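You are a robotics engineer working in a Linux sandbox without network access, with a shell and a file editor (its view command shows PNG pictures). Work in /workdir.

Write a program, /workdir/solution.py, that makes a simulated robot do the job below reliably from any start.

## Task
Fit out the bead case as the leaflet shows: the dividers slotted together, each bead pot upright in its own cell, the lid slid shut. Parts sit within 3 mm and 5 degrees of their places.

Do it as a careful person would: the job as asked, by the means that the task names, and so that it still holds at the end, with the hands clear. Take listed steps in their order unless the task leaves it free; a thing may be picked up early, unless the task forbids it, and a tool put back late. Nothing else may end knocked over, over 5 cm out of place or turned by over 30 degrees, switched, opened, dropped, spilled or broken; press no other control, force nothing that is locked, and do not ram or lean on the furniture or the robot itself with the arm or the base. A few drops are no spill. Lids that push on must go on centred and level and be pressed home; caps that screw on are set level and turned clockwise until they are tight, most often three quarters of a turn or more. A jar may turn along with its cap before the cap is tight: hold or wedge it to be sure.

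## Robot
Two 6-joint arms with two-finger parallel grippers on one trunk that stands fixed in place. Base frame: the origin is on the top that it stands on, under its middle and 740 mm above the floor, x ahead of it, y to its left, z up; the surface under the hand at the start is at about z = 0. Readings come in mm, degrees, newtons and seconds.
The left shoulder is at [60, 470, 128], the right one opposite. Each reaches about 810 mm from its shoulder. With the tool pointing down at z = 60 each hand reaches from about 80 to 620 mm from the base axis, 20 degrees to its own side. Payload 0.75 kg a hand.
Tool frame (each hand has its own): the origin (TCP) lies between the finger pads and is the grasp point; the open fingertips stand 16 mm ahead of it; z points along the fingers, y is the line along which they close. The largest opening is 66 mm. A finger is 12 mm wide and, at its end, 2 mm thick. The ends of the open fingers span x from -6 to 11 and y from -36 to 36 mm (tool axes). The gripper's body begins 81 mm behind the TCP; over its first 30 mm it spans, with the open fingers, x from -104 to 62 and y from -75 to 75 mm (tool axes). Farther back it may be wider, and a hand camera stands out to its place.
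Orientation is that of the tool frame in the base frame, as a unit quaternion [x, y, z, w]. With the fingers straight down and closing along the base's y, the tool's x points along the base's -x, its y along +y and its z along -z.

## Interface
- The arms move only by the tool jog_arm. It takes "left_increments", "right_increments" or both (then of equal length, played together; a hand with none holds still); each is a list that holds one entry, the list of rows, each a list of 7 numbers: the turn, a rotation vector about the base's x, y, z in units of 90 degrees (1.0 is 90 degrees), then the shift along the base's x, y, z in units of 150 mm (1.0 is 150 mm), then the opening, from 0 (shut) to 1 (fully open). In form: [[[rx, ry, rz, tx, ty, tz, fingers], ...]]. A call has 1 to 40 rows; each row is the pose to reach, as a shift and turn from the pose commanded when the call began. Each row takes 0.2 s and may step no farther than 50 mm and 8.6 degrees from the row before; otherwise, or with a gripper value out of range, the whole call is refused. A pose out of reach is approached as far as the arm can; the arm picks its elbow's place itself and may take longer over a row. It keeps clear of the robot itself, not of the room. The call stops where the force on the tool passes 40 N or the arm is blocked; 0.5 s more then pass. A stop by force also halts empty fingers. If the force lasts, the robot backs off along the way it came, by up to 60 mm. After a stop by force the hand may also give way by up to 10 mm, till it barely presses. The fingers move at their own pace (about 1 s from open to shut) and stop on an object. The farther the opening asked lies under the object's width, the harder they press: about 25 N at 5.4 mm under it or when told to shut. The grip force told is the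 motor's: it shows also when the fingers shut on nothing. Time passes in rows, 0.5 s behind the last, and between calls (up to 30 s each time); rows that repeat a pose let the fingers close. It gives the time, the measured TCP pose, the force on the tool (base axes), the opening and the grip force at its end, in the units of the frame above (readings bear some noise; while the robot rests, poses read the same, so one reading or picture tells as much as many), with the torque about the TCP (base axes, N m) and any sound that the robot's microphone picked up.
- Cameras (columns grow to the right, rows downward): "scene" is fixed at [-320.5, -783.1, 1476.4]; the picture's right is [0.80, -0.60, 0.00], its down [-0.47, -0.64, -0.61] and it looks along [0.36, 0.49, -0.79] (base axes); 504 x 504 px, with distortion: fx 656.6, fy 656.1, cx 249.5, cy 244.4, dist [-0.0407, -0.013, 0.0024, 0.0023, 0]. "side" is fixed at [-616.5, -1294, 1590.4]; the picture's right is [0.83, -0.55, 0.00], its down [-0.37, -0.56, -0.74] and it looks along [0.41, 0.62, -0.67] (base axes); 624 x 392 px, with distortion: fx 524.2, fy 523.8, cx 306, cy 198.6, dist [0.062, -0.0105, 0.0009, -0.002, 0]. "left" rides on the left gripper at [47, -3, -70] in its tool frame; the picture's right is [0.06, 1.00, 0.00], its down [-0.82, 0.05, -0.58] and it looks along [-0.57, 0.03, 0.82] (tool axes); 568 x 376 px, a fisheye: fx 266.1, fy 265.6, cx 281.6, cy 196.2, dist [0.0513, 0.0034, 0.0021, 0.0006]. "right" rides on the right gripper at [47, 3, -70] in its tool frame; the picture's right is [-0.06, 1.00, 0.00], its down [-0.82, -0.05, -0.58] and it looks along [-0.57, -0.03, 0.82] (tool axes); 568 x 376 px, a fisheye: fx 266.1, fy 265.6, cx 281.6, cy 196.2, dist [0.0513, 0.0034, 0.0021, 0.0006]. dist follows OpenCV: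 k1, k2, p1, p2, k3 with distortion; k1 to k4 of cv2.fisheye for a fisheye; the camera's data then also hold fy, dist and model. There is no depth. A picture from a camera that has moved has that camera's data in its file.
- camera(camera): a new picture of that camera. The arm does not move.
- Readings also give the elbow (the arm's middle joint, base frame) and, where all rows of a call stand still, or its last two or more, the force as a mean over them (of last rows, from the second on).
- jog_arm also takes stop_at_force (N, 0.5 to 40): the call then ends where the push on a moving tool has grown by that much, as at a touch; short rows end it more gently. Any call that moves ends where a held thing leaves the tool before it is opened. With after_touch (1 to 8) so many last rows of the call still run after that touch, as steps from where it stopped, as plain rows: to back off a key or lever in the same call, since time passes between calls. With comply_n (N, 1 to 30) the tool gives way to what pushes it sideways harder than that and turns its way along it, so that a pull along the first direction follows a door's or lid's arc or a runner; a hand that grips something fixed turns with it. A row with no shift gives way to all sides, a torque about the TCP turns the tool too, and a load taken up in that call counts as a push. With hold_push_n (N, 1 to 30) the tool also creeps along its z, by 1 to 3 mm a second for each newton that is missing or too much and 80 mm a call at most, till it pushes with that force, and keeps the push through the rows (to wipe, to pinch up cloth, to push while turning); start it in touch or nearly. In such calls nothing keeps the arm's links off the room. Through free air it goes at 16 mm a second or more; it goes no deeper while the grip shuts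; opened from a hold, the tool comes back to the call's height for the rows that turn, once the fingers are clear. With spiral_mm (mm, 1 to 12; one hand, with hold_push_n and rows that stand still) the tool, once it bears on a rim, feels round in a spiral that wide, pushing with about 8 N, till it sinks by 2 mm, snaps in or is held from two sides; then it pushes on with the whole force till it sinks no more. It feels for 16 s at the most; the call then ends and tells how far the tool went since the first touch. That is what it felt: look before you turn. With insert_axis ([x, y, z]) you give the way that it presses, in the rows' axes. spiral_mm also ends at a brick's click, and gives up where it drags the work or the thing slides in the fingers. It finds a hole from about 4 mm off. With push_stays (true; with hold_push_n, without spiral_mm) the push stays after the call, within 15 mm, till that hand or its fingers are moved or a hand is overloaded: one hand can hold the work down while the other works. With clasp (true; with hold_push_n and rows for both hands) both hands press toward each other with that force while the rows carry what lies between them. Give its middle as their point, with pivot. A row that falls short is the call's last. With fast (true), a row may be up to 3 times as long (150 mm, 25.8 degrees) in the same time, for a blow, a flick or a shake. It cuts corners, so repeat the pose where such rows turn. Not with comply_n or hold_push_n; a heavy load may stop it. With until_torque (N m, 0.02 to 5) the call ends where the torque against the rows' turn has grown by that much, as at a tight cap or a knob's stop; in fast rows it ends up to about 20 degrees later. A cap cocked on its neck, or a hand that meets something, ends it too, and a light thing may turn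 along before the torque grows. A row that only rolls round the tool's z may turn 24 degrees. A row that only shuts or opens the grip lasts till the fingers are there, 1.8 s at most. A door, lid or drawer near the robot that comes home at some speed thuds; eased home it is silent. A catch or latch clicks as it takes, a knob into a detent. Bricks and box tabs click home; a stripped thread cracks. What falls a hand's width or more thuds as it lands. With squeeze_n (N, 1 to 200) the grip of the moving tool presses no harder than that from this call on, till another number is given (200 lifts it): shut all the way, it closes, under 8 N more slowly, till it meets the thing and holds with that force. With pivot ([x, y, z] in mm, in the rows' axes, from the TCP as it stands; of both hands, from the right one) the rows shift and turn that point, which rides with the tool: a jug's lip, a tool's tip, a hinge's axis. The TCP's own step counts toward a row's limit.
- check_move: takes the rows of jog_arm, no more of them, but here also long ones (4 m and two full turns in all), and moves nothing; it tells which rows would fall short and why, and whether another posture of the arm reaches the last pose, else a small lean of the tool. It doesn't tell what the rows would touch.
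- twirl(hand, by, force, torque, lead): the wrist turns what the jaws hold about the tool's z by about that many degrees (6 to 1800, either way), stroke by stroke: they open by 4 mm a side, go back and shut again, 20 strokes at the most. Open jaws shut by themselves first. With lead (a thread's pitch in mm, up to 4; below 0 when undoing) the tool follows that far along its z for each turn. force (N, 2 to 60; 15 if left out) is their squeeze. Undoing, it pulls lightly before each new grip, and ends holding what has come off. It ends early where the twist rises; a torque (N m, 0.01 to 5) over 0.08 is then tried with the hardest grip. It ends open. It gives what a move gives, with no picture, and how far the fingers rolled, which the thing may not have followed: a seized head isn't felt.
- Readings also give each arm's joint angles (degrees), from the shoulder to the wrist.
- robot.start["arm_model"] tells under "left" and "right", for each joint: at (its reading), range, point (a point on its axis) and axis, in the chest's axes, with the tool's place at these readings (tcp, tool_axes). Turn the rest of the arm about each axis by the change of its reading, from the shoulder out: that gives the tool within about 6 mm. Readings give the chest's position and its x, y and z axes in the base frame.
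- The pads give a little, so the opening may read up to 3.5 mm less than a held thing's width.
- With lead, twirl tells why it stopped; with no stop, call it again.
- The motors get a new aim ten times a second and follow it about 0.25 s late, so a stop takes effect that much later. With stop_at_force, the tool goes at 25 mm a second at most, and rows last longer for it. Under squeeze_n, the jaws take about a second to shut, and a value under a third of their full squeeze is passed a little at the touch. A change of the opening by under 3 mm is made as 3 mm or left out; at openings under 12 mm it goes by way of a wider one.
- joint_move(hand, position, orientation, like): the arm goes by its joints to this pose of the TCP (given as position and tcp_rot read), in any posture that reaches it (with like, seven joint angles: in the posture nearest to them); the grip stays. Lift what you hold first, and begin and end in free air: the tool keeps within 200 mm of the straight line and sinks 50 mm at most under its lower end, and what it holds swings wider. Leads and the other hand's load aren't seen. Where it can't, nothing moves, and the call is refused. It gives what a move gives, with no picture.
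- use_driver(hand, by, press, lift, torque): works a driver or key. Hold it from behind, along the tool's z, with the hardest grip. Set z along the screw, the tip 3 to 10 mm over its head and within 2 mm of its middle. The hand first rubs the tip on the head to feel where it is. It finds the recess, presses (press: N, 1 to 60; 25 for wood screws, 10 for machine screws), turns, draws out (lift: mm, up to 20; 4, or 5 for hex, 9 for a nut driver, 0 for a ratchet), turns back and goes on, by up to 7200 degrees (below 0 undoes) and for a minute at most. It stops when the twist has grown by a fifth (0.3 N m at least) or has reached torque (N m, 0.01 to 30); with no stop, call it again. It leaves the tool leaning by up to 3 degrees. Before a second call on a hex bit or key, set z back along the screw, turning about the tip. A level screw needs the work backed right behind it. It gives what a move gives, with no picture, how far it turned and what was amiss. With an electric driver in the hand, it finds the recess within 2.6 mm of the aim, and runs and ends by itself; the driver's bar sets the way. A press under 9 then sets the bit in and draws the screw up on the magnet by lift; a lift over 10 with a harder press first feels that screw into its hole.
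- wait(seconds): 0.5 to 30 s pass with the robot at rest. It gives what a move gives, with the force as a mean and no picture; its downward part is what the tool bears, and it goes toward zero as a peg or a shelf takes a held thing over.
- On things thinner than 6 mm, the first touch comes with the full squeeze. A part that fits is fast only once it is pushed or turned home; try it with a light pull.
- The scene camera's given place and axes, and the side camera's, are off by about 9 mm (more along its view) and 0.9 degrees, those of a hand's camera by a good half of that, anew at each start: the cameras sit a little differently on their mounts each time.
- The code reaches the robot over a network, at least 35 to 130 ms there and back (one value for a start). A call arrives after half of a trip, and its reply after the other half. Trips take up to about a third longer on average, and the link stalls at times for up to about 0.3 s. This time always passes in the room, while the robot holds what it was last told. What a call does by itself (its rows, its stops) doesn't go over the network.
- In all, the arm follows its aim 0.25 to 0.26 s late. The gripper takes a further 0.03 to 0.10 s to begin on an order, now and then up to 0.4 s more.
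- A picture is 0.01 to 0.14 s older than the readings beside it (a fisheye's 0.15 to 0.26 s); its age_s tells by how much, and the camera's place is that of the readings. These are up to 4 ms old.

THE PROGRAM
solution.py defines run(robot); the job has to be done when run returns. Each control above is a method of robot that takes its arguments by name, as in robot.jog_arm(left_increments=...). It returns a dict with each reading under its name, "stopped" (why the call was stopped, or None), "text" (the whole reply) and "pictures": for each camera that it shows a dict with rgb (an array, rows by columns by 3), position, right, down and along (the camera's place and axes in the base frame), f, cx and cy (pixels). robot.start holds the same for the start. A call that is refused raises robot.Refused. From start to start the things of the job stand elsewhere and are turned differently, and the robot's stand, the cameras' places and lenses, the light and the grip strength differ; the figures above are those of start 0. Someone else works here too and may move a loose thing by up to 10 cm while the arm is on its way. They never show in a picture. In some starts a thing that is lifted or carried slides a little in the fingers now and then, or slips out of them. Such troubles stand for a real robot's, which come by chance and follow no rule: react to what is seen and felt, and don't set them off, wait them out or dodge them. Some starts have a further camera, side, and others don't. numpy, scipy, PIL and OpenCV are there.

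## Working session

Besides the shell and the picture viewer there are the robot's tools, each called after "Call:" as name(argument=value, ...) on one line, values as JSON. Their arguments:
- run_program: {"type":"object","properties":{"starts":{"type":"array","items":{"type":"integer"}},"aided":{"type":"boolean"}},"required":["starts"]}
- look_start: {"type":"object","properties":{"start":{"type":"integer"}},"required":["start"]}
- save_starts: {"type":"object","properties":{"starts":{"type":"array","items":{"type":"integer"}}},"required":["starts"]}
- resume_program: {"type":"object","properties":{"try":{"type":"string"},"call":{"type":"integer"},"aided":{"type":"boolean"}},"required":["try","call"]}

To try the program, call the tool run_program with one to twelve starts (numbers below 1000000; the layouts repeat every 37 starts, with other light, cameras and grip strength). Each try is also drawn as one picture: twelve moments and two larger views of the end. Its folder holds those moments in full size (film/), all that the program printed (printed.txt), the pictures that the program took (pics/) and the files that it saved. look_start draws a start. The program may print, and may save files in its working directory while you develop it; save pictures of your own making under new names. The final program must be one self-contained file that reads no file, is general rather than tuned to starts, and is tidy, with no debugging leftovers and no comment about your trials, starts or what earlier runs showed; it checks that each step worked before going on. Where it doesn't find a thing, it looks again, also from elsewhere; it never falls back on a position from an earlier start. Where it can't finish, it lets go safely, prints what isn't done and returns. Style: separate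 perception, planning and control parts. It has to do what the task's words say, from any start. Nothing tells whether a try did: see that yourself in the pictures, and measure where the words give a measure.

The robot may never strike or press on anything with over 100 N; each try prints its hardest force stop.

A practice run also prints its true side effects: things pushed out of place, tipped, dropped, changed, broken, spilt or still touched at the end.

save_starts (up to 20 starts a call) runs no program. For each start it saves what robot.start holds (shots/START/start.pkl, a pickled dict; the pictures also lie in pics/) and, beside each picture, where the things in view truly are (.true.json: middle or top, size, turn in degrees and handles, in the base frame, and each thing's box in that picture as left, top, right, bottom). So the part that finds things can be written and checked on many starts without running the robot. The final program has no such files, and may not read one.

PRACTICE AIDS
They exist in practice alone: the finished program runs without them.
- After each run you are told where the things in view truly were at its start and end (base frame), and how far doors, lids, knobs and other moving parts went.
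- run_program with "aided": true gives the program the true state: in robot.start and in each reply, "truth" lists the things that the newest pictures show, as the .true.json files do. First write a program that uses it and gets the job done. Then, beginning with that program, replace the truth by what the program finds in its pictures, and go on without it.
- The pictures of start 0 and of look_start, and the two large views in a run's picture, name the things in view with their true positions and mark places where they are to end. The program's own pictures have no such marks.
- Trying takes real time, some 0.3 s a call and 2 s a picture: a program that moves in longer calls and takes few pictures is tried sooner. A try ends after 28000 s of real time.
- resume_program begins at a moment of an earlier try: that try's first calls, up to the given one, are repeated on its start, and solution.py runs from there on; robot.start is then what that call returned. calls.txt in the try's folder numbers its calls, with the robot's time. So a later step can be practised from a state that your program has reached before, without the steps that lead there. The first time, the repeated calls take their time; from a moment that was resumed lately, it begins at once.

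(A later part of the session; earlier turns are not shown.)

```bash
cd /workdir && ls -la . src tools exp runs | head -100
```

```text
.:
total 60
drwxr-xr-x 10 agent agent  4096 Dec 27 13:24 .
drwxr-xr-x 22 root  root   4096 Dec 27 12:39 ..
drwxr-xr-x  2 agent agent  4096 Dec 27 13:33 exp
drwxr-xr-x  2 agent agent  4096 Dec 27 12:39 pics
drwxr-xr-x 26 agent agent  4096 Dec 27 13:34 runs
drwxr-xr-x 39 agent agent  4096 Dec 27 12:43 shots
-rw-r--r--  1 agent agent 13116 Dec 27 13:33 solution.py
drwxr-xr-x  2 agent agent  4096 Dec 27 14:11 src
drwxr-xr-x  3 agent agent  4096 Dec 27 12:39 start0
drwxr-xr-x  2 agent agent  4096 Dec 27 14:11 tools
drwxr-xr-x  2 agent agent  4096 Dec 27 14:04 view

exp:
total 32
drwxr-xr-x  2 agent agent 4096 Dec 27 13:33 .
drwxr-xr-x 10 agent agent 4096 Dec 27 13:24 ..
-rw-r--r--  1 agent agent 1854 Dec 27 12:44 base.py
-rw-r--r--  1 agent agent 2917 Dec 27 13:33 collect.py
-rw-r--r--  1 agent agent 1776 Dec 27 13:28 ctl.py
-rw-r--r--  1 agent agent  881 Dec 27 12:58 jm.py
-rw-r--r--  1 agent agent 1226 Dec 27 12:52 kin.py
-rw-r--r--  1 agent agent  434 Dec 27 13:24 rec.py

runs:
total 104
drwxr-xr-x 26 agent agent 4096 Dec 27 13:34 .
drwxr-xr-x 10 agent agent 4096 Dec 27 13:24 ..
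drwxr-xr-x  3 agent agent 4096 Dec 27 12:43 003_start8
drwxr-xr-x  4 agent agent 4096 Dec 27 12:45 004_start8
drwxr-xr-x  4 agent agent 4096 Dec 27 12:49 005_start8
drwxr-xr-x  4 agent agent 4096 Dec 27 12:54 006_start8
drwxr-xr-x  4 agent agent 4096 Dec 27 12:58 007_start8
drwxr-xr-x  4 agent agent 4096 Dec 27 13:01 008_start0
drwxr-xr-x  4 agent agent 4096 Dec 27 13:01 008_start3
drwxr-xr-x  4 agent agent 4096 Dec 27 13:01 008_start8
drwxr-xr-x  4 agent agent 4096 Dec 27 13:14 009_start8
drwxr-xr-x  4 agent agent 4096 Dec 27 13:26 010_start3
drwxr-xr-x  4 agent agent 4096 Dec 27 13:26 010_start8
drwxr-xr-x  4 agent agent 4096 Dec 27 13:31 011_start8
drwxr-xr-x  4 agent agent 4096 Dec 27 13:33 012_start0
drwxr-xr-x  4 agent agent 4096 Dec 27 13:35 012_start13
drwxr-xr-x  4 agent agent 4096 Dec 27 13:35 012_start16
drwxr-xr-x  4 agent agent 4096 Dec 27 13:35 012_start2
drwxr-xr-x  4 agent agent 4096 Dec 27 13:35 012_start22
drwxr-xr-x  4 agent agent 4096 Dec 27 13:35 012_start27
drwxr-xr-x  4 agent agent 4096 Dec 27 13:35 012_start32
drwxr-xr-x  4 agent agent 4096 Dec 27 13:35 012_start34
drwxr-xr-x  4 agent agent 4096 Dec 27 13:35 012_start35
drwxr-xr-x  4 agent agent 4096 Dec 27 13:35 012_start4
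drwxr-xr-x  4 agent agent 4096 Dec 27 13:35 012_start6
drwxr-xr-x  4 agent agent 4096 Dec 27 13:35 012_start9

src:
total 76
drwxr-xr-x  2 agent agent  4096 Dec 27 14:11 .
drwxr-xr-x 10 agent agent  4096 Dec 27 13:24 ..
-rw-r--r--  1 agent agent   529 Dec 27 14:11 00_head.py
-rw-r--r--  1 agent agent  2048 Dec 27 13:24 10_geometry.py
-rw-r--r--  1 agent agent  3139 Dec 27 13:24 20_arm.py
-rw-r--r--  1 agent agent  9634 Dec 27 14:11 30_parts.py
-rw-r--r--  1 agent agent 10765 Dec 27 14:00 40_vision.py
-rw-r--r--  1 agent agent  5775 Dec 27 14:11 45_belief.py
-rw-r--r--  1 agent agent 12348 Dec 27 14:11 50_world.py
-rw-r--r--  1 agent agent  4100 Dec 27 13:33 60_control.py

tools:
total 92
drwxr-xr-x  2 agent agent 4096 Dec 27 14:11 .
drwxr-xr-x 10 agent agent 4096 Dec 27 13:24 ..
-rw-r--r--  1 agent agent  227 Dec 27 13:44 build.py
-rw-r--r--  1 agent agent 1192 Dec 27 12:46 crop.py
-rw-r--r--  1 agent agent 2725 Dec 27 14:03 dev.py
-rw-r--r--  1 agent agent 1107 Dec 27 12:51 kin0.py
-rw-r--r--  1 agent agent 2785 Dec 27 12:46 lib0.py
-rw-r--r--  1 agent agent 8344 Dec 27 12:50 lib1.py
-rw-r--r--  1 agent agent  574 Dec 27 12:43 mont.py
-rw-r--r--  1 agent agent 1171 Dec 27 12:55 plot.py
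-rw-r--r--  1 agent agent  582 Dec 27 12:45 sheet.py
-rw-r--r--  1 agent agent  653 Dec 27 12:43 summ.py
-rw-r--r--  1 agent agent 2798 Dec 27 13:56 t_cal.py
-rw-r--r--  1 agent agent  855 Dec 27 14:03 t_cams.py
-rw-r--r--  1 agent agent 1933 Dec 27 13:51 t_col.py
-rw-r--r--  1 agent agent  812 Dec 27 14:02 t_col2.py
-rw-r--r--  1 agent agent 3975 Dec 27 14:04 t_dims.py
-rw-r--r--  1 agent agent  898 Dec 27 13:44 t_fing.py
-rw-r--r--  1 agent agent  738 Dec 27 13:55 t_fits.py
-rw-r--r--  1 agent agent 3147 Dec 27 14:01 t_model.py
-rw-r--r--  1 agent agent 2557 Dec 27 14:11 t_world.py
```

```bash
cd /workdir && cat src/00_head.py src/10_geometry.py src/20_arm.py src/30_parts.py
```

```text
"""Fit out the bead case: slot the dividers in, set the nine pots, slide the lid shut.

Parts of this file: geometry, models, perception, planning, control, the job.
Lengths are in mm and angles in degrees. Poses are 4 x 4 matrices in a world frame
that is level with the table and lies close to the robot's base frame.
"""
import functools
import itertools
import math

import cv2
import numpy as np
from scipy.optimize import linear_sum_assignment
from scipy.spatial import cKDTree
from scipy.spatial.transform import Rotation
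# ======================================================================================
# Geometry
# ======================================================================================


def shift(x=0.0, y=0.0, z=0.0):
    pose = np.eye(4)
    pose[:3, 3] = x, y, z
    return pose


def twist(v):
    """The pose for a rotation vector v[:3] and a shift v[3:]."""
    pose = shift(*v[3:])
    pose[:3, :3] = cv2.Rodrigues(np.radians(np.array(v[:3], float)))[0]
    return pose


def untwist(pose):
    r = pose[:3, :3]
    sine = np.array([r[2, 1] - r[1, 2], r[0, 2] - r[2, 0], r[1, 0] - r[0, 1]]) / 2
    size, cosine = math.sqrt(sine @ sine), (r.trace() - 1) / 2
    if cosine < -0.9:
        return np.r_[Rotation.from_matrix(r).as_rotvec(degrees=True), pose[:3, 3]]
    scale = math.atan2(size, cosine) / size if size > 1e-9 else 1.0
    return np.concatenate([np.degrees(sine * scale), pose[:3, 3]])


def turn(x=0.0, y=0.0, z=0.0):
    return twist((x, y, z, 0, 0, 0))


def inverse(pose):
    result = np.eye(4)
    result[:3, :3] = pose[:3, :3].T
    result[:3, 3] = -pose[:3, :3].T @ pose[:3, 3]
    return result


def apply(pose, points):
    return np.asarray(points, float) @ pose[:3, :3].T + pose[:3, 3]


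def unit(v):
    return v / (np.linalg.norm(v, axis=-1, keepdims=True) + 1e-12)


def between(a, b, share):
    """The pose that lies a share of the straight way from a to b."""
    return a @ twist(untwist(inverse(a) @ b) * share)


def apart(a, b):
    """Distance and angle between two poses."""
    v = untwist(inverse(a) @ b)
    return float(np.linalg.norm(v[3:])), float(np.linalg.norm(v[:3]))


def heading(pose):
    return math.degrees(math.atan2(pose[1, 0], pose[0, 0]))


def lean(pose):
    """The angle between a pose's z axis and the vertical."""
    return math.degrees(math.acos(np.clip(pose[2, 2], -1, 1)))


def downward(yaw=0.0, pitch=0.0, roll=0.0):
    """A tool that points down; at yaw 0 it closes along y and its camera looks along +x."""
    return turn(z=yaw) @ turn(y=180 + pitch) @ turn(x=roll)
# ======================================================================================
# Models: the arm
# ======================================================================================

JOINTS = [0, 1, 3, 4, 5, 6]
UPPER_ARM = (59.55, 300.0)
FOREARM = 300.0
WRIST_TO_TCP = 199.75
FULL_GAP = 66.0


def about_y(angle):
    c, s = math.cos(angle), math.sin(angle)
    return np.array([[c, 0, s], [0, 1, 0], [-s, 0, c]])


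def about_z(angle):
    c, s = math.cos(angle), math.sin(angle)
    return np.array([[c, -s, 0], [s, c, 0], [0, 0, 1]])


class Arm:
    """Nominal kinematics of one arm, in the base frame."""

    def __init__(self, side, start):
        model = start["arm_model"][side]
        self.shoulder = np.add(model["point"][1], start["chest position"])
        self.limits = np.array(model["range"])[JOINTS]
        self.sign = math.copysign(1, model["axis"][0][2])

    def links(self, q):
        """Elbow, wrist, the forearm's rotation and the tool's pose."""
        a = np.radians(q)
        upper = about_z(self.sign * a[0]) @ about_y(a[1])
        fore = upper @ about_y(a[2])
        elbow = self.shoulder + upper @ (UPPER_ARM[0], 0, UPPER_ARM[1])
        wrist = elbow + FOREARM * fore[:, 2]
        tool = np.eye(4)
        tool[:3, :3] = fore @ about_z(self.sign * a[3]) @ about_y(a[4]) @ about_z(self.sign * a[5])
        tool[:3, 3] = wrist + WRIST_TO_TCP * tool[:3, 2]
        return elbow, wrist, fore, tool

    def forward(self, q):
        return self.links(q)[3]

    def solve(self, tool):
        """Joint angles with the elbow up and the wrist unflipped; None if out of reach."""
        x, y, z = tool[:3, 3] - WRIST_TO_TCP * tool[:3, 2] - self.shoulder
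        upper, kink = math.hypot(*UPPER_ARM), math.atan2(*UPPER_ARM)
        cosine = (x * x + y * y + z * z - upper ** 2 - FOREARM ** 2) / (2 * upper * FOREARM)
        if abs(cosine) >= 1:
            return None
        bend, swing = math.acos(cosine), math.atan2(y, x)
        lift = (math.atan2(math.hypot(x, y), z) - kink
                - math.atan2(FOREARM * math.sin(bend), upper + FOREARM * cosine))
        m = (about_z(swing) @ about_y(lift + bend + kink)).T @ tool[:3, :3]
        return np.degrees([self.sign * swing, lift, bend + kink,
                           self.sign * math.atan2(m[1, 2], m[0, 2]),
                           math.acos(np.clip(m[2, 2], -1, 1)),
                           self.sign * math.atan2(m[2, 1], -m[2, 0])])

    def loads(self, q):
        """Rough moments of the arm's own weight about its joints, in N m."""
        elbow, wrist, fore, tool = self.links(q)
        hand = wrist + 90 * tool[:3, 2]
        out = about_z(math.radians(self.sign * q[0]))[:, 0]
        bend_axis = (fore @ about_z(math.radians(self.sign * q[3])))[:, 1]
        at_wrist = np.array([wrist[1] - hand[1], hand[0] - wrist[0], 0]) * 9
        at_elbow = (9 * (hand - elbow) + 4 * (wrist - elbow)) @ out
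        at_shoulder = at_elbow + 21 * (elbow - self.shoulder) @ out
        return np.array([0, at_shoulder, at_elbow, self.sign * at_wrist @ fore[:, 2],
                         at_wrist @ bend_axis, 0]) / 1000
# ======================================================================================
# Models: the parts, each in its own frame with z up
# ======================================================================================


def loop(corners):
    return list(zip(corners, corners[1:] + corners[:1]))


def frame(x0, x1, y0, y1, z):
    return loop([(x0, y0, z), (x1, y0, z), (x1, y1, z), (x0, y1, z)])


def outline(x0, x1, y0, y1, z0, z1):
    posts = [((x, y, z0), (x, y, z1)) for x in (x0, x1) for y in (y0, y1)]
    return frame(x0, x1, y0, y1, z0) + frame(x0, x1, y0, y1, z1) + posts


def lattice(xs, ys, zs):
    return np.array(list(itertools.product(xs, ys, zs)), float)


def circle(count):
    angles = np.arange(count) * 2 * math.pi / count
    return np.c_[np.cos(angles), np.sin(angles), 0 * angles]


def hidden(points, eye, boxes, skin=0.3):
    """Which points lie behind one of the boxes (x0, x1, y0, y1, z0, z1), seen from eye."""
    if not len(boxes):
        return np.zeros(len(points), bool)
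    rays = points - eye
    rays = np.where(np.abs(rays) < 1e-6, 1e-6, rays)[:, None]
    a, b = (boxes[:, 0::2] + skin - eye) / rays, (boxes[:, 1::2] - skin - eye) / rays
    enter, leave = np.minimum(a, b).max(2), np.maximum(a, b).min(2)
    return ((enter < leave) & (leave > 0) & (enter < 0.999)).any(1)


class Shape:
    """Straight edges to look for, opaque and clear boxes, and points inside and around it."""

    def __init__(self, edges, boxes, inside=(), around=(), step=3.0, clear=()):
        self.boxes = np.array(boxes, float).reshape(-1, 6)
        self.solid, self.rounding = np.array([*boxes, *clear], float).reshape(-1, 6), 0.0
        self.inside, self.around = np.reshape(inside, (-1, 3)), np.reshape(around, (-1, 3))
        points, tangents, groups = [], [], []
        for group, (a, b) in enumerate(np.reshape(edges, (-1, 2, 3))):
            count = max(1, round(np.linalg.norm(b - a) / step))
            points += [a + (b - a) * (k + 0.5) / count for k in range(count)]
            tangents += [unit(b - a)] * count
            groups += [group] * count
        self.points, self.tangents, self.groups = map(np.array, (points, tangents, groups))
        self.skin, self.least = self.points[::4], max(20, len(points) // 16)

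    def contour(self, eye):
        seen = ~hidden(self.points, eye, self.boxes)
        return self.points[seen], self.tangents[seen], self.groups[seen]

    def hides(self, points, eye, margin):
        return hidden(points, eye, self.boxes, -margin)


class PotShape:
    """A round pot with a slightly wider cap; the origin is its middle, z points to the cap."""
    HALF, CAP, BODY, NECK = 19.7, 17.8, 16.5, 10.2

    def __init__(self):
        self.solid, self.rounding = np.array([(-18, 18, -18, 18, -20, 20)], float), 18.0
        self.inside = lattice((-8, 0, 8), (-8, 0, 8), (0, 10))
        self.around, self.least = 38 * circle(16), 40
        self.skin = np.concatenate([18 * circle(12) + (0, 0, z) for z in (-20, 0, 20)])

    def contour(self, eye):
        out = circle(48)
        along, up = np.cross((0, 0, 1), out), np.array([0.0, 0.0, 1.0])
        points, tangents, groups = [], [], []
        rims = ((self.CAP, self.HALF, eye[2] > self.HALF), (self.CAP, self.NECK, False),
                (self.BODY, -self.HALF, eye[2] < -self.HALF))
        for k, (radius, z, face_shows) in enumerate(rims):
            seen = (out @ eye > radius) | face_shows
            points += list(out[seen] * radius + up * z)
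            tangents += list(along[seen])
            groups += list(4 * k + np.flatnonzero(seen) // 12)
        distance, bearing = math.hypot(*eye[:2]), math.atan2(eye[1], eye[0])
        walls = ((self.CAP, self.NECK, self.HALF), (self.BODY, -self.HALF, self.NECK))
        for k, ((radius, low, high), side) in enumerate(itertools.product(walls, (-1, 1))):
            if distance > 1.5 * radius:
                a = bearing + side * math.acos(radius / distance)
                heights = np.arange(low + 1.5, high, 2.5)
                points += [(radius * math.cos(a), radius * math.sin(a), z) for z in heights]
                tangents += [up] * len(heights)
                groups += [12 + k] * len(heights)
        points, tangents, groups = map(np.array, (points, tangents, groups))
        seen = ~self.pierces(points, eye, self.CAP - 0.2, self.NECK + 0.2, self.HALF - 0.2)
        return points[seen], tangents[seen], groups[seen]

    def hides(self, points, eye, margin):
        return (self.pierces(points, eye, self.CAP + margin, self.NECK - margin, self.HALF + margin)
                | self.pierces(points, eye, self.BODY + margin, -self.HALF - margin, self.NECK))

    @staticmethod
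    def pierces(points, eye, radius, low, high):
        rays = points - eye
        rise = np.where(np.abs(rays[:, 2]) < 1e-6, 1e-6, rays[:, 2])
        a, b = (low - eye[2]) / rise, (high - eye[2]) / rise
        enter, leave = np.maximum(np.minimum(a, b), 0), np.minimum(np.maximum(a, b), 0.999)
        nearest = np.clip(-rays[:, :2] @ eye[:2] / ((rays[:, :2] ** 2).sum(1) + 1e-9), enter, leave)
        return (enter < leave) & (np.linalg.norm(eye[:2] + nearest[:, None] * rays[:, :2], axis=1) < radius)


def case_shape(x_out=84.0, y_out=96.0, x_in=76.0, y_in=88.0, top=58.0, sill=48.0, lip=52.8, floor=5.2):
    """The origin is the middle of the underside; the lid enters over the sill at -y."""
    edges = [((x_out, -y_out, top), (x_out, y_out, top)), ((x_out, y_out, top), (-x_out, y_out, top)),
             ((-x_out, y_out, top), (-x_out, -y_out, top)), ((x_in, y_in, top), (-x_in, y_in, top))]
    edges += [((-x_in, y, sill), (x_in, y, sill)) for y in (-y_out, -y_in)]
    edges += frame(-x_out, x_out, -y_out, y_out, 0) + frame(-x_in, x_in, -y_in, y_in, floor)
    boxes = [(-x_out, x_out, -y_out, y_out, 0, floor), (-x_out, x_out, y_in, y_out, 0, top),
             (-x_out, x_out, -y_out, -y_in, 0, sill)]
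    for s in (-1, 1):
        edges += [((s * x_in, 10 - y_out, z), (s * x_in, y_in, z)) for z in (top, lip, sill)]
        edges += [((s * x_out, y, 0), (s * x_out, y, top)) for y in (-y_out, y_out)]
        wall, cheek = sorted((s * x_in, s * x_out)), sorted((s * (x_in + 4), s * x_out))
        boxes += [(*wall, -y_out, y_out, 0, sill), (*cheek, -y_out, y_out, 0, top),
                  (*wall, 3 - y_out, y_out, lip, top)]
    span = np.linspace(-1, 1, 7)
    inside = [*lattice((-80, 80), span * 90, (55,)), *lattice(span * 78, (-92,), (45,)),
              *lattice(span * 78, (92,), (55,)), *lattice((-50, 0, 50), (-60, 0, 60), (6,))]
    return Shape(edges, boxes, inside, step=4.0)


def divider_shape(length, notches=(), thick=2.0, high=14.0, notch=4.5):
    """A strip along y about its middle; notches are where its upper edge is cut."""
    half = length / 2
    stops = [-half, *[y + s * notch for y in notches for s in (-1, 1)], half]
    edges = [((-thick, y, high), (thick, y, high)) for y in (-half, half)]
    for x in (-thick, thick):
        edges += [((x, a, high), (x, b, high)) for a, b in zip(stops[::2], stops[1::2])]
        edges += [((x, y, 2 - high), (x, y, high)) for y in (-half, half)]
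        edges += [((x, 2 - half, -high), (x, half - 2, -high))]
    inside = lattice((0,), np.linspace(3 - half, half - 3, 14), (4, 12))
    around = [*lattice((0,), (-half - 12, -half - 6, half + 6, half + 12), (12,)),
              *lattice((-14, 14), (-half / 2, half / 2), (12,))]
    return Shape(edges, [(-thick, thick, -half, half, -high, high)], inside, around, step=2.5)


def lid_shape(wide=79.4, long=92.0, thick=3.2, reach=27.0, back=-81.6, front=-68.4, top=22.3):
    """The origin is the middle of the underside; the handle is at the -y end."""
    handle = (-reach, reach, back, front, thick, top)
    inside = lattice(np.linspace(-22, 22, 7), (back + 3, front - 3), (top - 2,))
    around = [*lattice((-38, -33, 33, 38), (-75,), (top - 2,)), *lattice((-20, 0, 20), (-100, -45), (top - 2,))]
    return Shape(outline(*handle) + frame(-wide, wide, -long, long, thick), [handle], inside, around, 2.5,
                 [(-wide, wide, -long, long, 0, thick)])


def board_shape(wide=160.0, long=400.0, rim=5.0):
    """The origin is the middle of the top."""
    edges = frame(rim - wide, wide - rim, rim - long, long - rim, 0)
    xs, ys = np.linspace(-140, 140, 6), np.linspace(-380, 380, 14)
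    inside = [*lattice((-148, 148), ys, (0,)), *lattice(xs, (-388, 388), (0,))]
    around = [*lattice((-170, 170), ys, (0,)), *lattice(xs, (-410, 410), (0,))]
    return Shape(edges, [(rim - wide, wide - rim, rim - long, long - rim, -0.7, 0)], inside, around, step=8.0)


def fingers_shape(gap):
    """The sharp edges of both fingers, in the tool's frame."""
    edges = []
    for s in (-1, 1):
        near, far = (7.6, s * gap / 2, 15.7), (-2.4, s * gap / 2, 15.7)
        edges += [(near, far), (far, (-27.8, s * (gap / 2 + 7.07), -54.0)),
                  ((7.6, s * (gap / 2 + 1.4), 15.7), (13.4, s * (gap / 2 + 15.1), -14.1))]
    return Shape(edges, [], step=1.5)


def hand_boxes(gap):
    """Boxes that hold the fingers, the gripper's body and its camera, in the tool's frame."""
    boxes = [(-45, 24, -75, 75, -125, -81), (24, 62, -24, 24, -111, -58), (-108, -45, -28, 28, -150, -100),
             (-28, 28, -42, 42, -215, -125)]
    for s in (-1, 1):
        for low, high, thick, x0, x1 in ((6, 16, 6, -6, 9.5), (-8, 6, 12.5, -11, 12.5),
                                         (-26, -8, 21, -18, 17), (-81, -26, 48, -38, 20)):
            boxes.append((x0, x1, *sorted((s * gap / 2, s * (gap / 2 + thick))), low, high))
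    return np.array(boxes, float)
```

```bash
cd /workdir && cat src/40_vision.py src/45_belief.py
```

```text
# ======================================================================================
# Perception: pictures and edges
# ======================================================================================

FINGER_OUTLINE = np.array([(-27.8, 7.1, -54), (-2.4, 0, 15.7), (7.6, 0, 15.7), (7.6, 1.4, 15.7),
                           (13.4, 15.1, -14.1), (17, 24, -26), (19, 45, -36), (0, 70, -50), (-40, 60, -80)])


class Colour:
    """A paint: its red-green and yellow-blue tint, its range of brightness, how pale it may look."""

    def __init__(self, red, yellow, dimmest=0, brightest=255, palest=1.0):
        self.tint, self.palest = np.array([red, yellow]), palest
        self.levels = math.log(dimmest + 10), math.log(brightest + 10)

    def distance(self, rgb):
        """How far colours are from this paint, in steps that can just be told apart."""
        level = rgb.mean(-1) + 10
        red, yellow = tint_of(rgb)
        size = self.tint @ self.tint
        share = np.clip((red * self.tint[0] + yellow * self.tint[1]) / (size + 1e-9), self.palest, 1.5)
        off = np.hypot(red - share * self.tint[0], yellow - share * self.tint[1])
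        shade = np.log(level) - np.clip(np.log(level), *self.levels)
        return np.hypot(off / (0.016 + 0.1 * share * math.sqrt(size)), shade / 0.25)

    def likeness(self, rgb):
        return 1 / (1 + (self.distance(rgb) / 2) ** 4)


def tint_of(rgb):
    total = rgb.sum(-1) + 30
    return (rgb[..., 0] - rgb[..., 1]) / total, ((rgb[..., 0] + rgb[..., 1]) / 2 - rgb[..., 2]) / total


class Picture:
    """One picture of a hand camera with its fisheye lens."""

    def __init__(self, data, gains=1.0):
        self.rgb = cv2.GaussianBlur((data["rgb"] * gains).astype(np.float32), (0, 0), 0.6)
        self.focal, self.centre = np.array([data["f"], data["fy"]]), np.array([data["cx"], data["cy"]])
        self.lens = np.array(data["dist"], float)
        self.mask_fingers(None, 0)

    def project(self, points):
        radius = np.hypot(points[..., 0], points[..., 1]) + 1e-9
        angle = np.arctan2(radius, points[..., 2])
        k, a = self.lens, angle * angle
        bent = angle * (1 + a * (k[0] + a * (k[1] + a * (k[2] + a * k[3]))))
        return points[..., :2] * (bent / radius)[..., None] * self.focal + self.centre

    def mask_fingers(self, tool, gap):
        """Notes for each pixel how far it is from the fingers and from the picture's rim."""
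        rows, columns = self.rgb.shape[:2]
        free = np.zeros((rows, columns), np.uint8)
        cv2.circle(free, tuple(int(c) for c in self.centre), int(1.16 * self.focal[0]), 1, -1)
        free[[0, -1]], free[:, [0, -1]] = 0, 0
        for side in (-1, 1) if tool is not None else ():
            corners = (FINGER_OUTLINE + (0, gap / 2, 0)) * (1, side, 1)
            line = np.linspace(corners, np.roll(corners, -1, 0), 8, axis=1).reshape(-1, 3)
            cv2.fillPoly(free, [self.project(apply(tool, line)).round().astype(np.int32)], 0)
        self.room = cv2.distanceTransform(free, cv2.DIST_L2, 3)

    @staticmethod
    def sample(image, pixels):
        flat = pixels.reshape(-1, 2).astype(np.float32)
        count = len(flat)
        flat = np.pad(flat, ((0, -count % 1024 + 1024 * (count == 0)), (0, 0))).reshape(-1, 1024, 2)
        values = cv2.remap(image, flat, None, cv2.INTER_LINEAR, borderMode=cv2.BORDER_CONSTANT)
        return values.reshape(-1, *image.shape[2:])[:count].reshape(pixels.shape[:-1] + image.shape[2:])

    def ridges(self, trace, colour, reach, most=5):
        """The likeliest colour steps along each normal: their offsets and strengths (0 to 1)."""
        steps = np.arange(-math.ceil(reach) - 2, math.ceil(reach) + 2.1, 0.5)
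        line = trace.pixels[:, None] + steps[:, None] * trace.normals[:, None]
        beside = trace.normals[:, None, ::-1] * (1.3, -1.3)
        colours = sum(self.sample(self.rgb, line + k * beside) for k in (-1, 0, 1)) / 3
        change = colours[:, 4:-2] - colours[:, 2:-4]
        slope = np.linalg.norm(change - 0.4 * change.mean(2, keepdims=True), axis=2)
        before, here, after = slope[:, :-2], slope[:, 1:-1], slope[:, 2:]
        contrast = np.maximum(here - 1.0, 0) / (colours[:, 4:-4].mean(2) + 25)
        strength = contrast ** 2 / (contrast ** 2 + 0.045 ** 2) * (here >= before) * (here > after)
        strength *= self.sample(self.room, line[:, 4:-4]) > 2.0
        far = colour.distance(colours)
        behind, ahead = trace.covered[:, :1], trace.covered[:, 1:]
        inner, outer = np.where(behind, far[:, :-8], far[:, 8:]), np.where(behind, far[:, 8:], far[:, :-8])
        border = (0.15 + 0.85 / (1 + (inner / 3.5) ** 4)) * np.clip(0.15 + 0.45 * (outer - inner), 0.05, 1)
        within = 0.3 + 0.7 / (1 + (np.maximum(inner, outer) / 4) ** 4)
        strength *= np.where(behind != ahead, border, np.where(behind, within, 1.0))
        offsets = steps[4:-4] + np.clip((before - after) / (4 * (before - 2 * here + after) - 1e-6), -0.3, 0.3)
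        best = np.argsort(-strength * (1 - 0.3 * (offsets / reach) ** 2), axis=1)[:, :most]
        return np.take_along_axis(offsets, best, 1), np.take_along_axis(strength, best, 1)


class Trace:
    """Where a shape's edges show in a picture, and how they move as its pose changes."""

    def __init__(self, picture, shape, pose, blocked):
        eye = inverse(pose)[:3, 3]
        points, tangents, groups = shape.contour(eye)
        in_view = apply(pose, points)
        pixels = picture.project(in_view)
        keep = np.flatnonzero((in_view[:, 2] > 10) & (picture.sample(picture.room, pixels) > 3.0))
        keep = keep[~blocked(in_view[keep])]
        points, tangents, groups, in_view, pixels = (a[keep] for a in (points, tangents, groups, in_view, pixels))
        motion = np.stack([picture.project(in_view + 0.01 * axis) - pixels for axis in pose[:3, :3].T], 2) / 0.01
        course = np.einsum("nij,nj->ni", motion, tangents)
        normals = unit(course)[:, ::-1] * (1, -1)
        pull = np.einsum("ni,nij->nj", normals, motion)
        scale, speed = np.linalg.norm(pull, axis=1), np.linalg.norm(course, axis=1)
        aside = 1.8 * pull / scale[:, None] ** 2
        covered = np.stack([shape.hides(3 * (points + s * aside) - 2 * eye, eye, 0) for s in (-1, 1)], 1)
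        i, j = cKDTree(pixels).query_pairs(5.0, output_type="ndarray").T
        close = ((np.abs(((pixels[i] - pixels[j]) * normals[i]).sum(1)) < 2.2)
                 & (np.abs((normals[i] * normals[j]).sum(1)) > 0.97)
                 & (np.linalg.norm(np.cross(points[i] - points[j], tangents[i]), axis=1) > 1.5))
        crowded = np.isin(np.arange(len(points)), np.r_[i[close], j[close]])
        border = covered[:, 0] != covered[:, 1]
        lesser = np.where(border[i] != border[j], np.where(border[i], j, i), np.maximum(i, j))
        keep = (speed > 0.25 * scale) & ~np.isin(np.arange(len(points)), lesser[close])
        self.pixels, self.normals, self.groups = pixels[keep], normals[keep], groups[keep]
        self.covered, self.blur = covered[keep], np.hypot(0.25 + 0.5 * crowded, 0.15 * scale)[keep]
        self.slopes = np.c_[np.radians(np.cross(points, pull)), pull][keep]
        self.share = (np.minimum(speed, 1.0) * np.where(border, 1.5, 0.6))[keep]


class Fit:
    """A pose found in a picture, with the weight of its evidence and how well the edges agree."""

    def __init__(self, pose, weight, pull, quality, count):
        self.pose, self.weight, self.pull, self.quality, self.count = pose, weight, pull, quality, count


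def kinship(misses, strengths, width):
    return strengths * np.exp(-0.5 * np.square(misses / width))


def settle(trace, offsets, strengths, mean, spread, starts, widths):
    """Pulls each start toward the ridges near it; gives the steps and their scores."""
    stiffness, steps = np.linalg.inv(spread), starts
    for width in widths:
        misses = offsets - (steps @ trace.slopes.T)[..., None]
        near = kinship(misses, strengths, width)
        total = near.sum(2) + 0.15
        weights = 0.3 * trace.share / width ** 2 / total
        normal = np.einsum("mn,ni,nj->mij", weights * near.sum(2), trace.slopes, trace.slopes, optimize=True)
        force = (weights * (near * misses).sum(2)) @ trace.slopes + (mean - steps) @ stiffness
        steps = steps + np.linalg.solve(normal + stiffness, force[..., None])[..., 0]
    near = kinship(offsets - (steps @ trace.slopes.T)[..., None], strengths, widths[-1]).max(2)
    strain = np.einsum("mi,ij,mj->m", steps - mean, stiffness, steps - mean)
    return steps, 0.4 * np.log(near + 0.15) @ trace.share - 0.5 * strain


def track(picture, shape, colour, expected, spread, blocked=lambda points: np.zeros(len(points), bool)):
    """Fits a shape whose pose in the camera is expected within the covariance spread."""
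    pose, step, random = expected, np.zeros(6), np.random.default_rng(0)
    for radius in (40.0, 8.0, 3.0, 0.5):
        pose = pose @ twist(step)
        trace = Trace(picture, shape, pose, blocked)
        count = len(trace.pixels)
        if count < 8:
            return None
        search = np.linalg.inv(np.linalg.inv(spread) + 6 * trace.slopes.T @ trace.slopes / (count * radius ** 2))
        doubt = np.percentile(np.sqrt(np.einsum("ni,ij,nj->n", trace.slopes, search, trace.slopes)), 85)
        if radius > 1 and doubt < radius / 5:
            step = np.zeros(6)
            continue
        offsets, strengths = picture.ridges(trace, colour, np.clip(3 * doubt, 3, 50))
        starts, width = np.zeros((1, 6)), max(0.8, doubt / 4)
        if doubt > 0.6:
            pool = random.standard_normal((1500, 6)) * random.uniform(0.3, 1.5, (1500, 1)) @ np.linalg.cholesky(search).T
            few = slice(None, None, 1 + count // 120)
            misses = (offsets[few] - (pool @ trace.slopes[few].T)[..., None]).astype(np.float32)
            scores = kinship(misses, strengths[few], width).max(2) @ trace.share[few]
            starts = np.r_[starts, pool[np.argsort(-scores)[:24]]]
        widths = np.geomspace(width, max(0.6, doubt / 15), 8)
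        steps, scores = settle(trace, offsets, strengths, untwist(inverse(pose) @ expected), spread, starts, widths)
        step = steps[np.argmax(scores)]
    misses = offsets - (trace.slopes @ step)[:, None]
    near = kinship(misses, strengths, 0.6)
    miss, trust = np.take_along_axis(misses, near.argmax(1)[:, None], 1)[:, 0], near.max(1)
    together = np.bincount(trace.groups, trust)[trace.groups]
    weights = trust / (0.35 ** 2 + together / 2 * trace.blur ** 2)
    weight = trace.slopes.T @ (trace.slopes * weights[:, None])
    quality = float(np.average(trust, weights=trace.share))
    return Fit(pose @ twist(step), weight, trace.slopes.T @ (weights * miss), quality, len(trust))
# ======================================================================================
# Perception: what is known of the arms and the things
# ======================================================================================

CAMERA_MOUNT = {"left": (-28.0, -26.4, 83.6, 47, -3, -70.2), "right": (-26.9, -28.55, 90.2, 47, 3, -70.6)}
ARM_DOUBT = {"offset": (2.5,) * 6, "flex": (0.01, 0.15, 0.8, 1.5, 2.0, 0.01), "base": (0.25,) * 3 + (3.0,) * 3,
             "mount": (0.6,) * 3 + (4.5, 4.5, 7.0), "slack": (0.06,) * 6}


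class Belief:
    """One joint Gaussian over named blocks of six unknowns."""

    def __init__(self):
        self.mean, self.cov, self.blocks = np.zeros(0), np.zeros((0, 0)), {}

    def reset(self, name, doubt):
        if name not in self.blocks:
            self.blocks[name] = np.arange(6) + len(self.mean)
            self.mean, self.cov = np.pad(self.mean, (0, 6)), np.pad(self.cov, (0, 6))
        self.fade(name, 0.0, doubt)

    def fade(self, name, keep, doubt):
        """Keeps a share of what is known of a block and adds new doubt."""
        i = self.blocks[name]
        self.mean[i] *= keep
        self.cov[i] *= keep
        self.cov[:, i] *= keep
        self.cov[i, i] += np.square(doubt)

    def value(self, mean=None):
        mean = self.mean if mean is None else mean
        return lambda name: mean[self.blocks[name]]

    def linearise(self, pose_of, names, at):
        """The pose at a state, the state's entries that it depends on, and its slopes."""
        pose = pose_of(self.value(at))
        back, columns, slopes = inverse(pose), np.concatenate([self.blocks[n] for n in names]), []
        for column in columns:
            nudged = at.copy()
            nudged[column] += 1e-3
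            slopes.append(untwist(back @ pose_of(self.value(nudged))) / 1e-3)
        return pose, columns, np.array(slopes).T

    def predict(self, pose_of, names):
        pose, columns, slopes = self.linearise(pose_of, names, self.mean)
        return pose, slopes @ self.cov[np.ix_(columns, columns)] @ slopes.T + 1e-4 * np.eye(6)

    def absorb(self, pose_of, names, fit, around=None):
        """Takes in a fit; it is linearised at around, or else at its own outcome."""
        at = self.mean if around is None else around
        for _ in range(4):
            pose, columns, slopes = self.linearise(pose_of, names, at)
            cross = self.cov[:, columns] @ slopes.T
            miss = untwist(inverse(fit.pose) @ pose) + slopes @ (self.mean - at)[columns]
            gain = cross @ np.linalg.inv(np.eye(6) + fit.weight @ slopes @ cross[columns])
            mean = self.mean + gain @ (fit.pull - fit.weight @ miss)
            if around is not None or np.abs(mean - at).max() < 0.5:
                break
            at = mean
        cov = self.cov - gain @ fit.weight @ cross.T
        self.mean, self.cov = mean, (cov + cov.T) / 2


class Wrist:
    """Where one arm's tool and camera truly are, given its joint readings."""

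    def __init__(self, belief, side, arm):
        self.belief, self.side, self.arm, self.q, self.gap = belief, side, arm, None, FULL_GAP
        self.mount_guess = twist(CAMERA_MOUNT[side])
        self.names = [(side, part) for part in ("offset", "flex", "base", "slack")]
        self.forget()

    def forget(self):
        for part, doubt in ARM_DOUBT.items():
            self.belief.reset((self.side, part), doubt)

    def note(self, q, gap):
        """Takes new readings; the joints' play is partly new after a move."""
        if self.q is not None:
            keep = math.exp(-np.abs(q - self.q).max() / 20)
            doubt = np.multiply(ARM_DOUBT["slack"], math.sqrt(1 - keep ** 2))
            self.belief.fade((self.side, "slack"), keep, doubt)
        self.q, self.gap = q, gap

    def error(self, value, q):
        side = self.side
        return value((side, "offset")) + value((side, "flex")) * self.arm.loads(q) + value((side, "slack"))

    def base(self, value):
        return shift(*self.arm.shoulder) @ twist(value((self.side, "base"))) @ shift(*-self.arm.shoulder)

    def pose(self, value=None, q=None):
        value, q = value or self.belief.value(), self.q if q is None else q
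        return self.base(value) @ self.arm.forward(q + self.error(value, q))

    def mount(self, value=None):
        return self.mount_guess @ twist((value or self.belief.value())((self.side, "mount")))

    def camera(self, value=None, q=None):
        return self.pose(value, q) @ self.mount(value)

    def readings(self, pose):
        """The joint readings at which the tool truly has this pose; None if out of reach."""
        value = self.belief.value()
        true = q = self.arm.solve(inverse(self.base(value)) @ pose)
        for _ in range(0 if true is None else 2):
            q = true - self.error(value, q)
        return q


class Thing:
    """A part whose pose is known relative to its carrier: the room, a wrist or another thing."""

    def __init__(self, belief, name, shape, colour):
        self.belief, self.name, self.shape, self.colour = belief, name, shape, colour
        self.carrier, self.local = None, None
        belief.reset(name, np.ones(6))

    @property
    def names(self):
        return [self.name] + (self.carrier.names if self.carrier else [])

    def put(self, pose, doubt, carrier=None):
        self.carrier = carrier
        self.local = inverse(carrier.pose()) @ pose if carrier else pose
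        self.belief.reset(self.name, doubt)

    def loosen(self, doubt):
        self.belief.fade(self.name, 1.0, doubt)

    def pose(self, value=None):
        value = value or self.belief.value()
        pose = self.local @ twist(value(self.name))
        return self.carrier.pose(value) @ pose if self.carrier else pose
```

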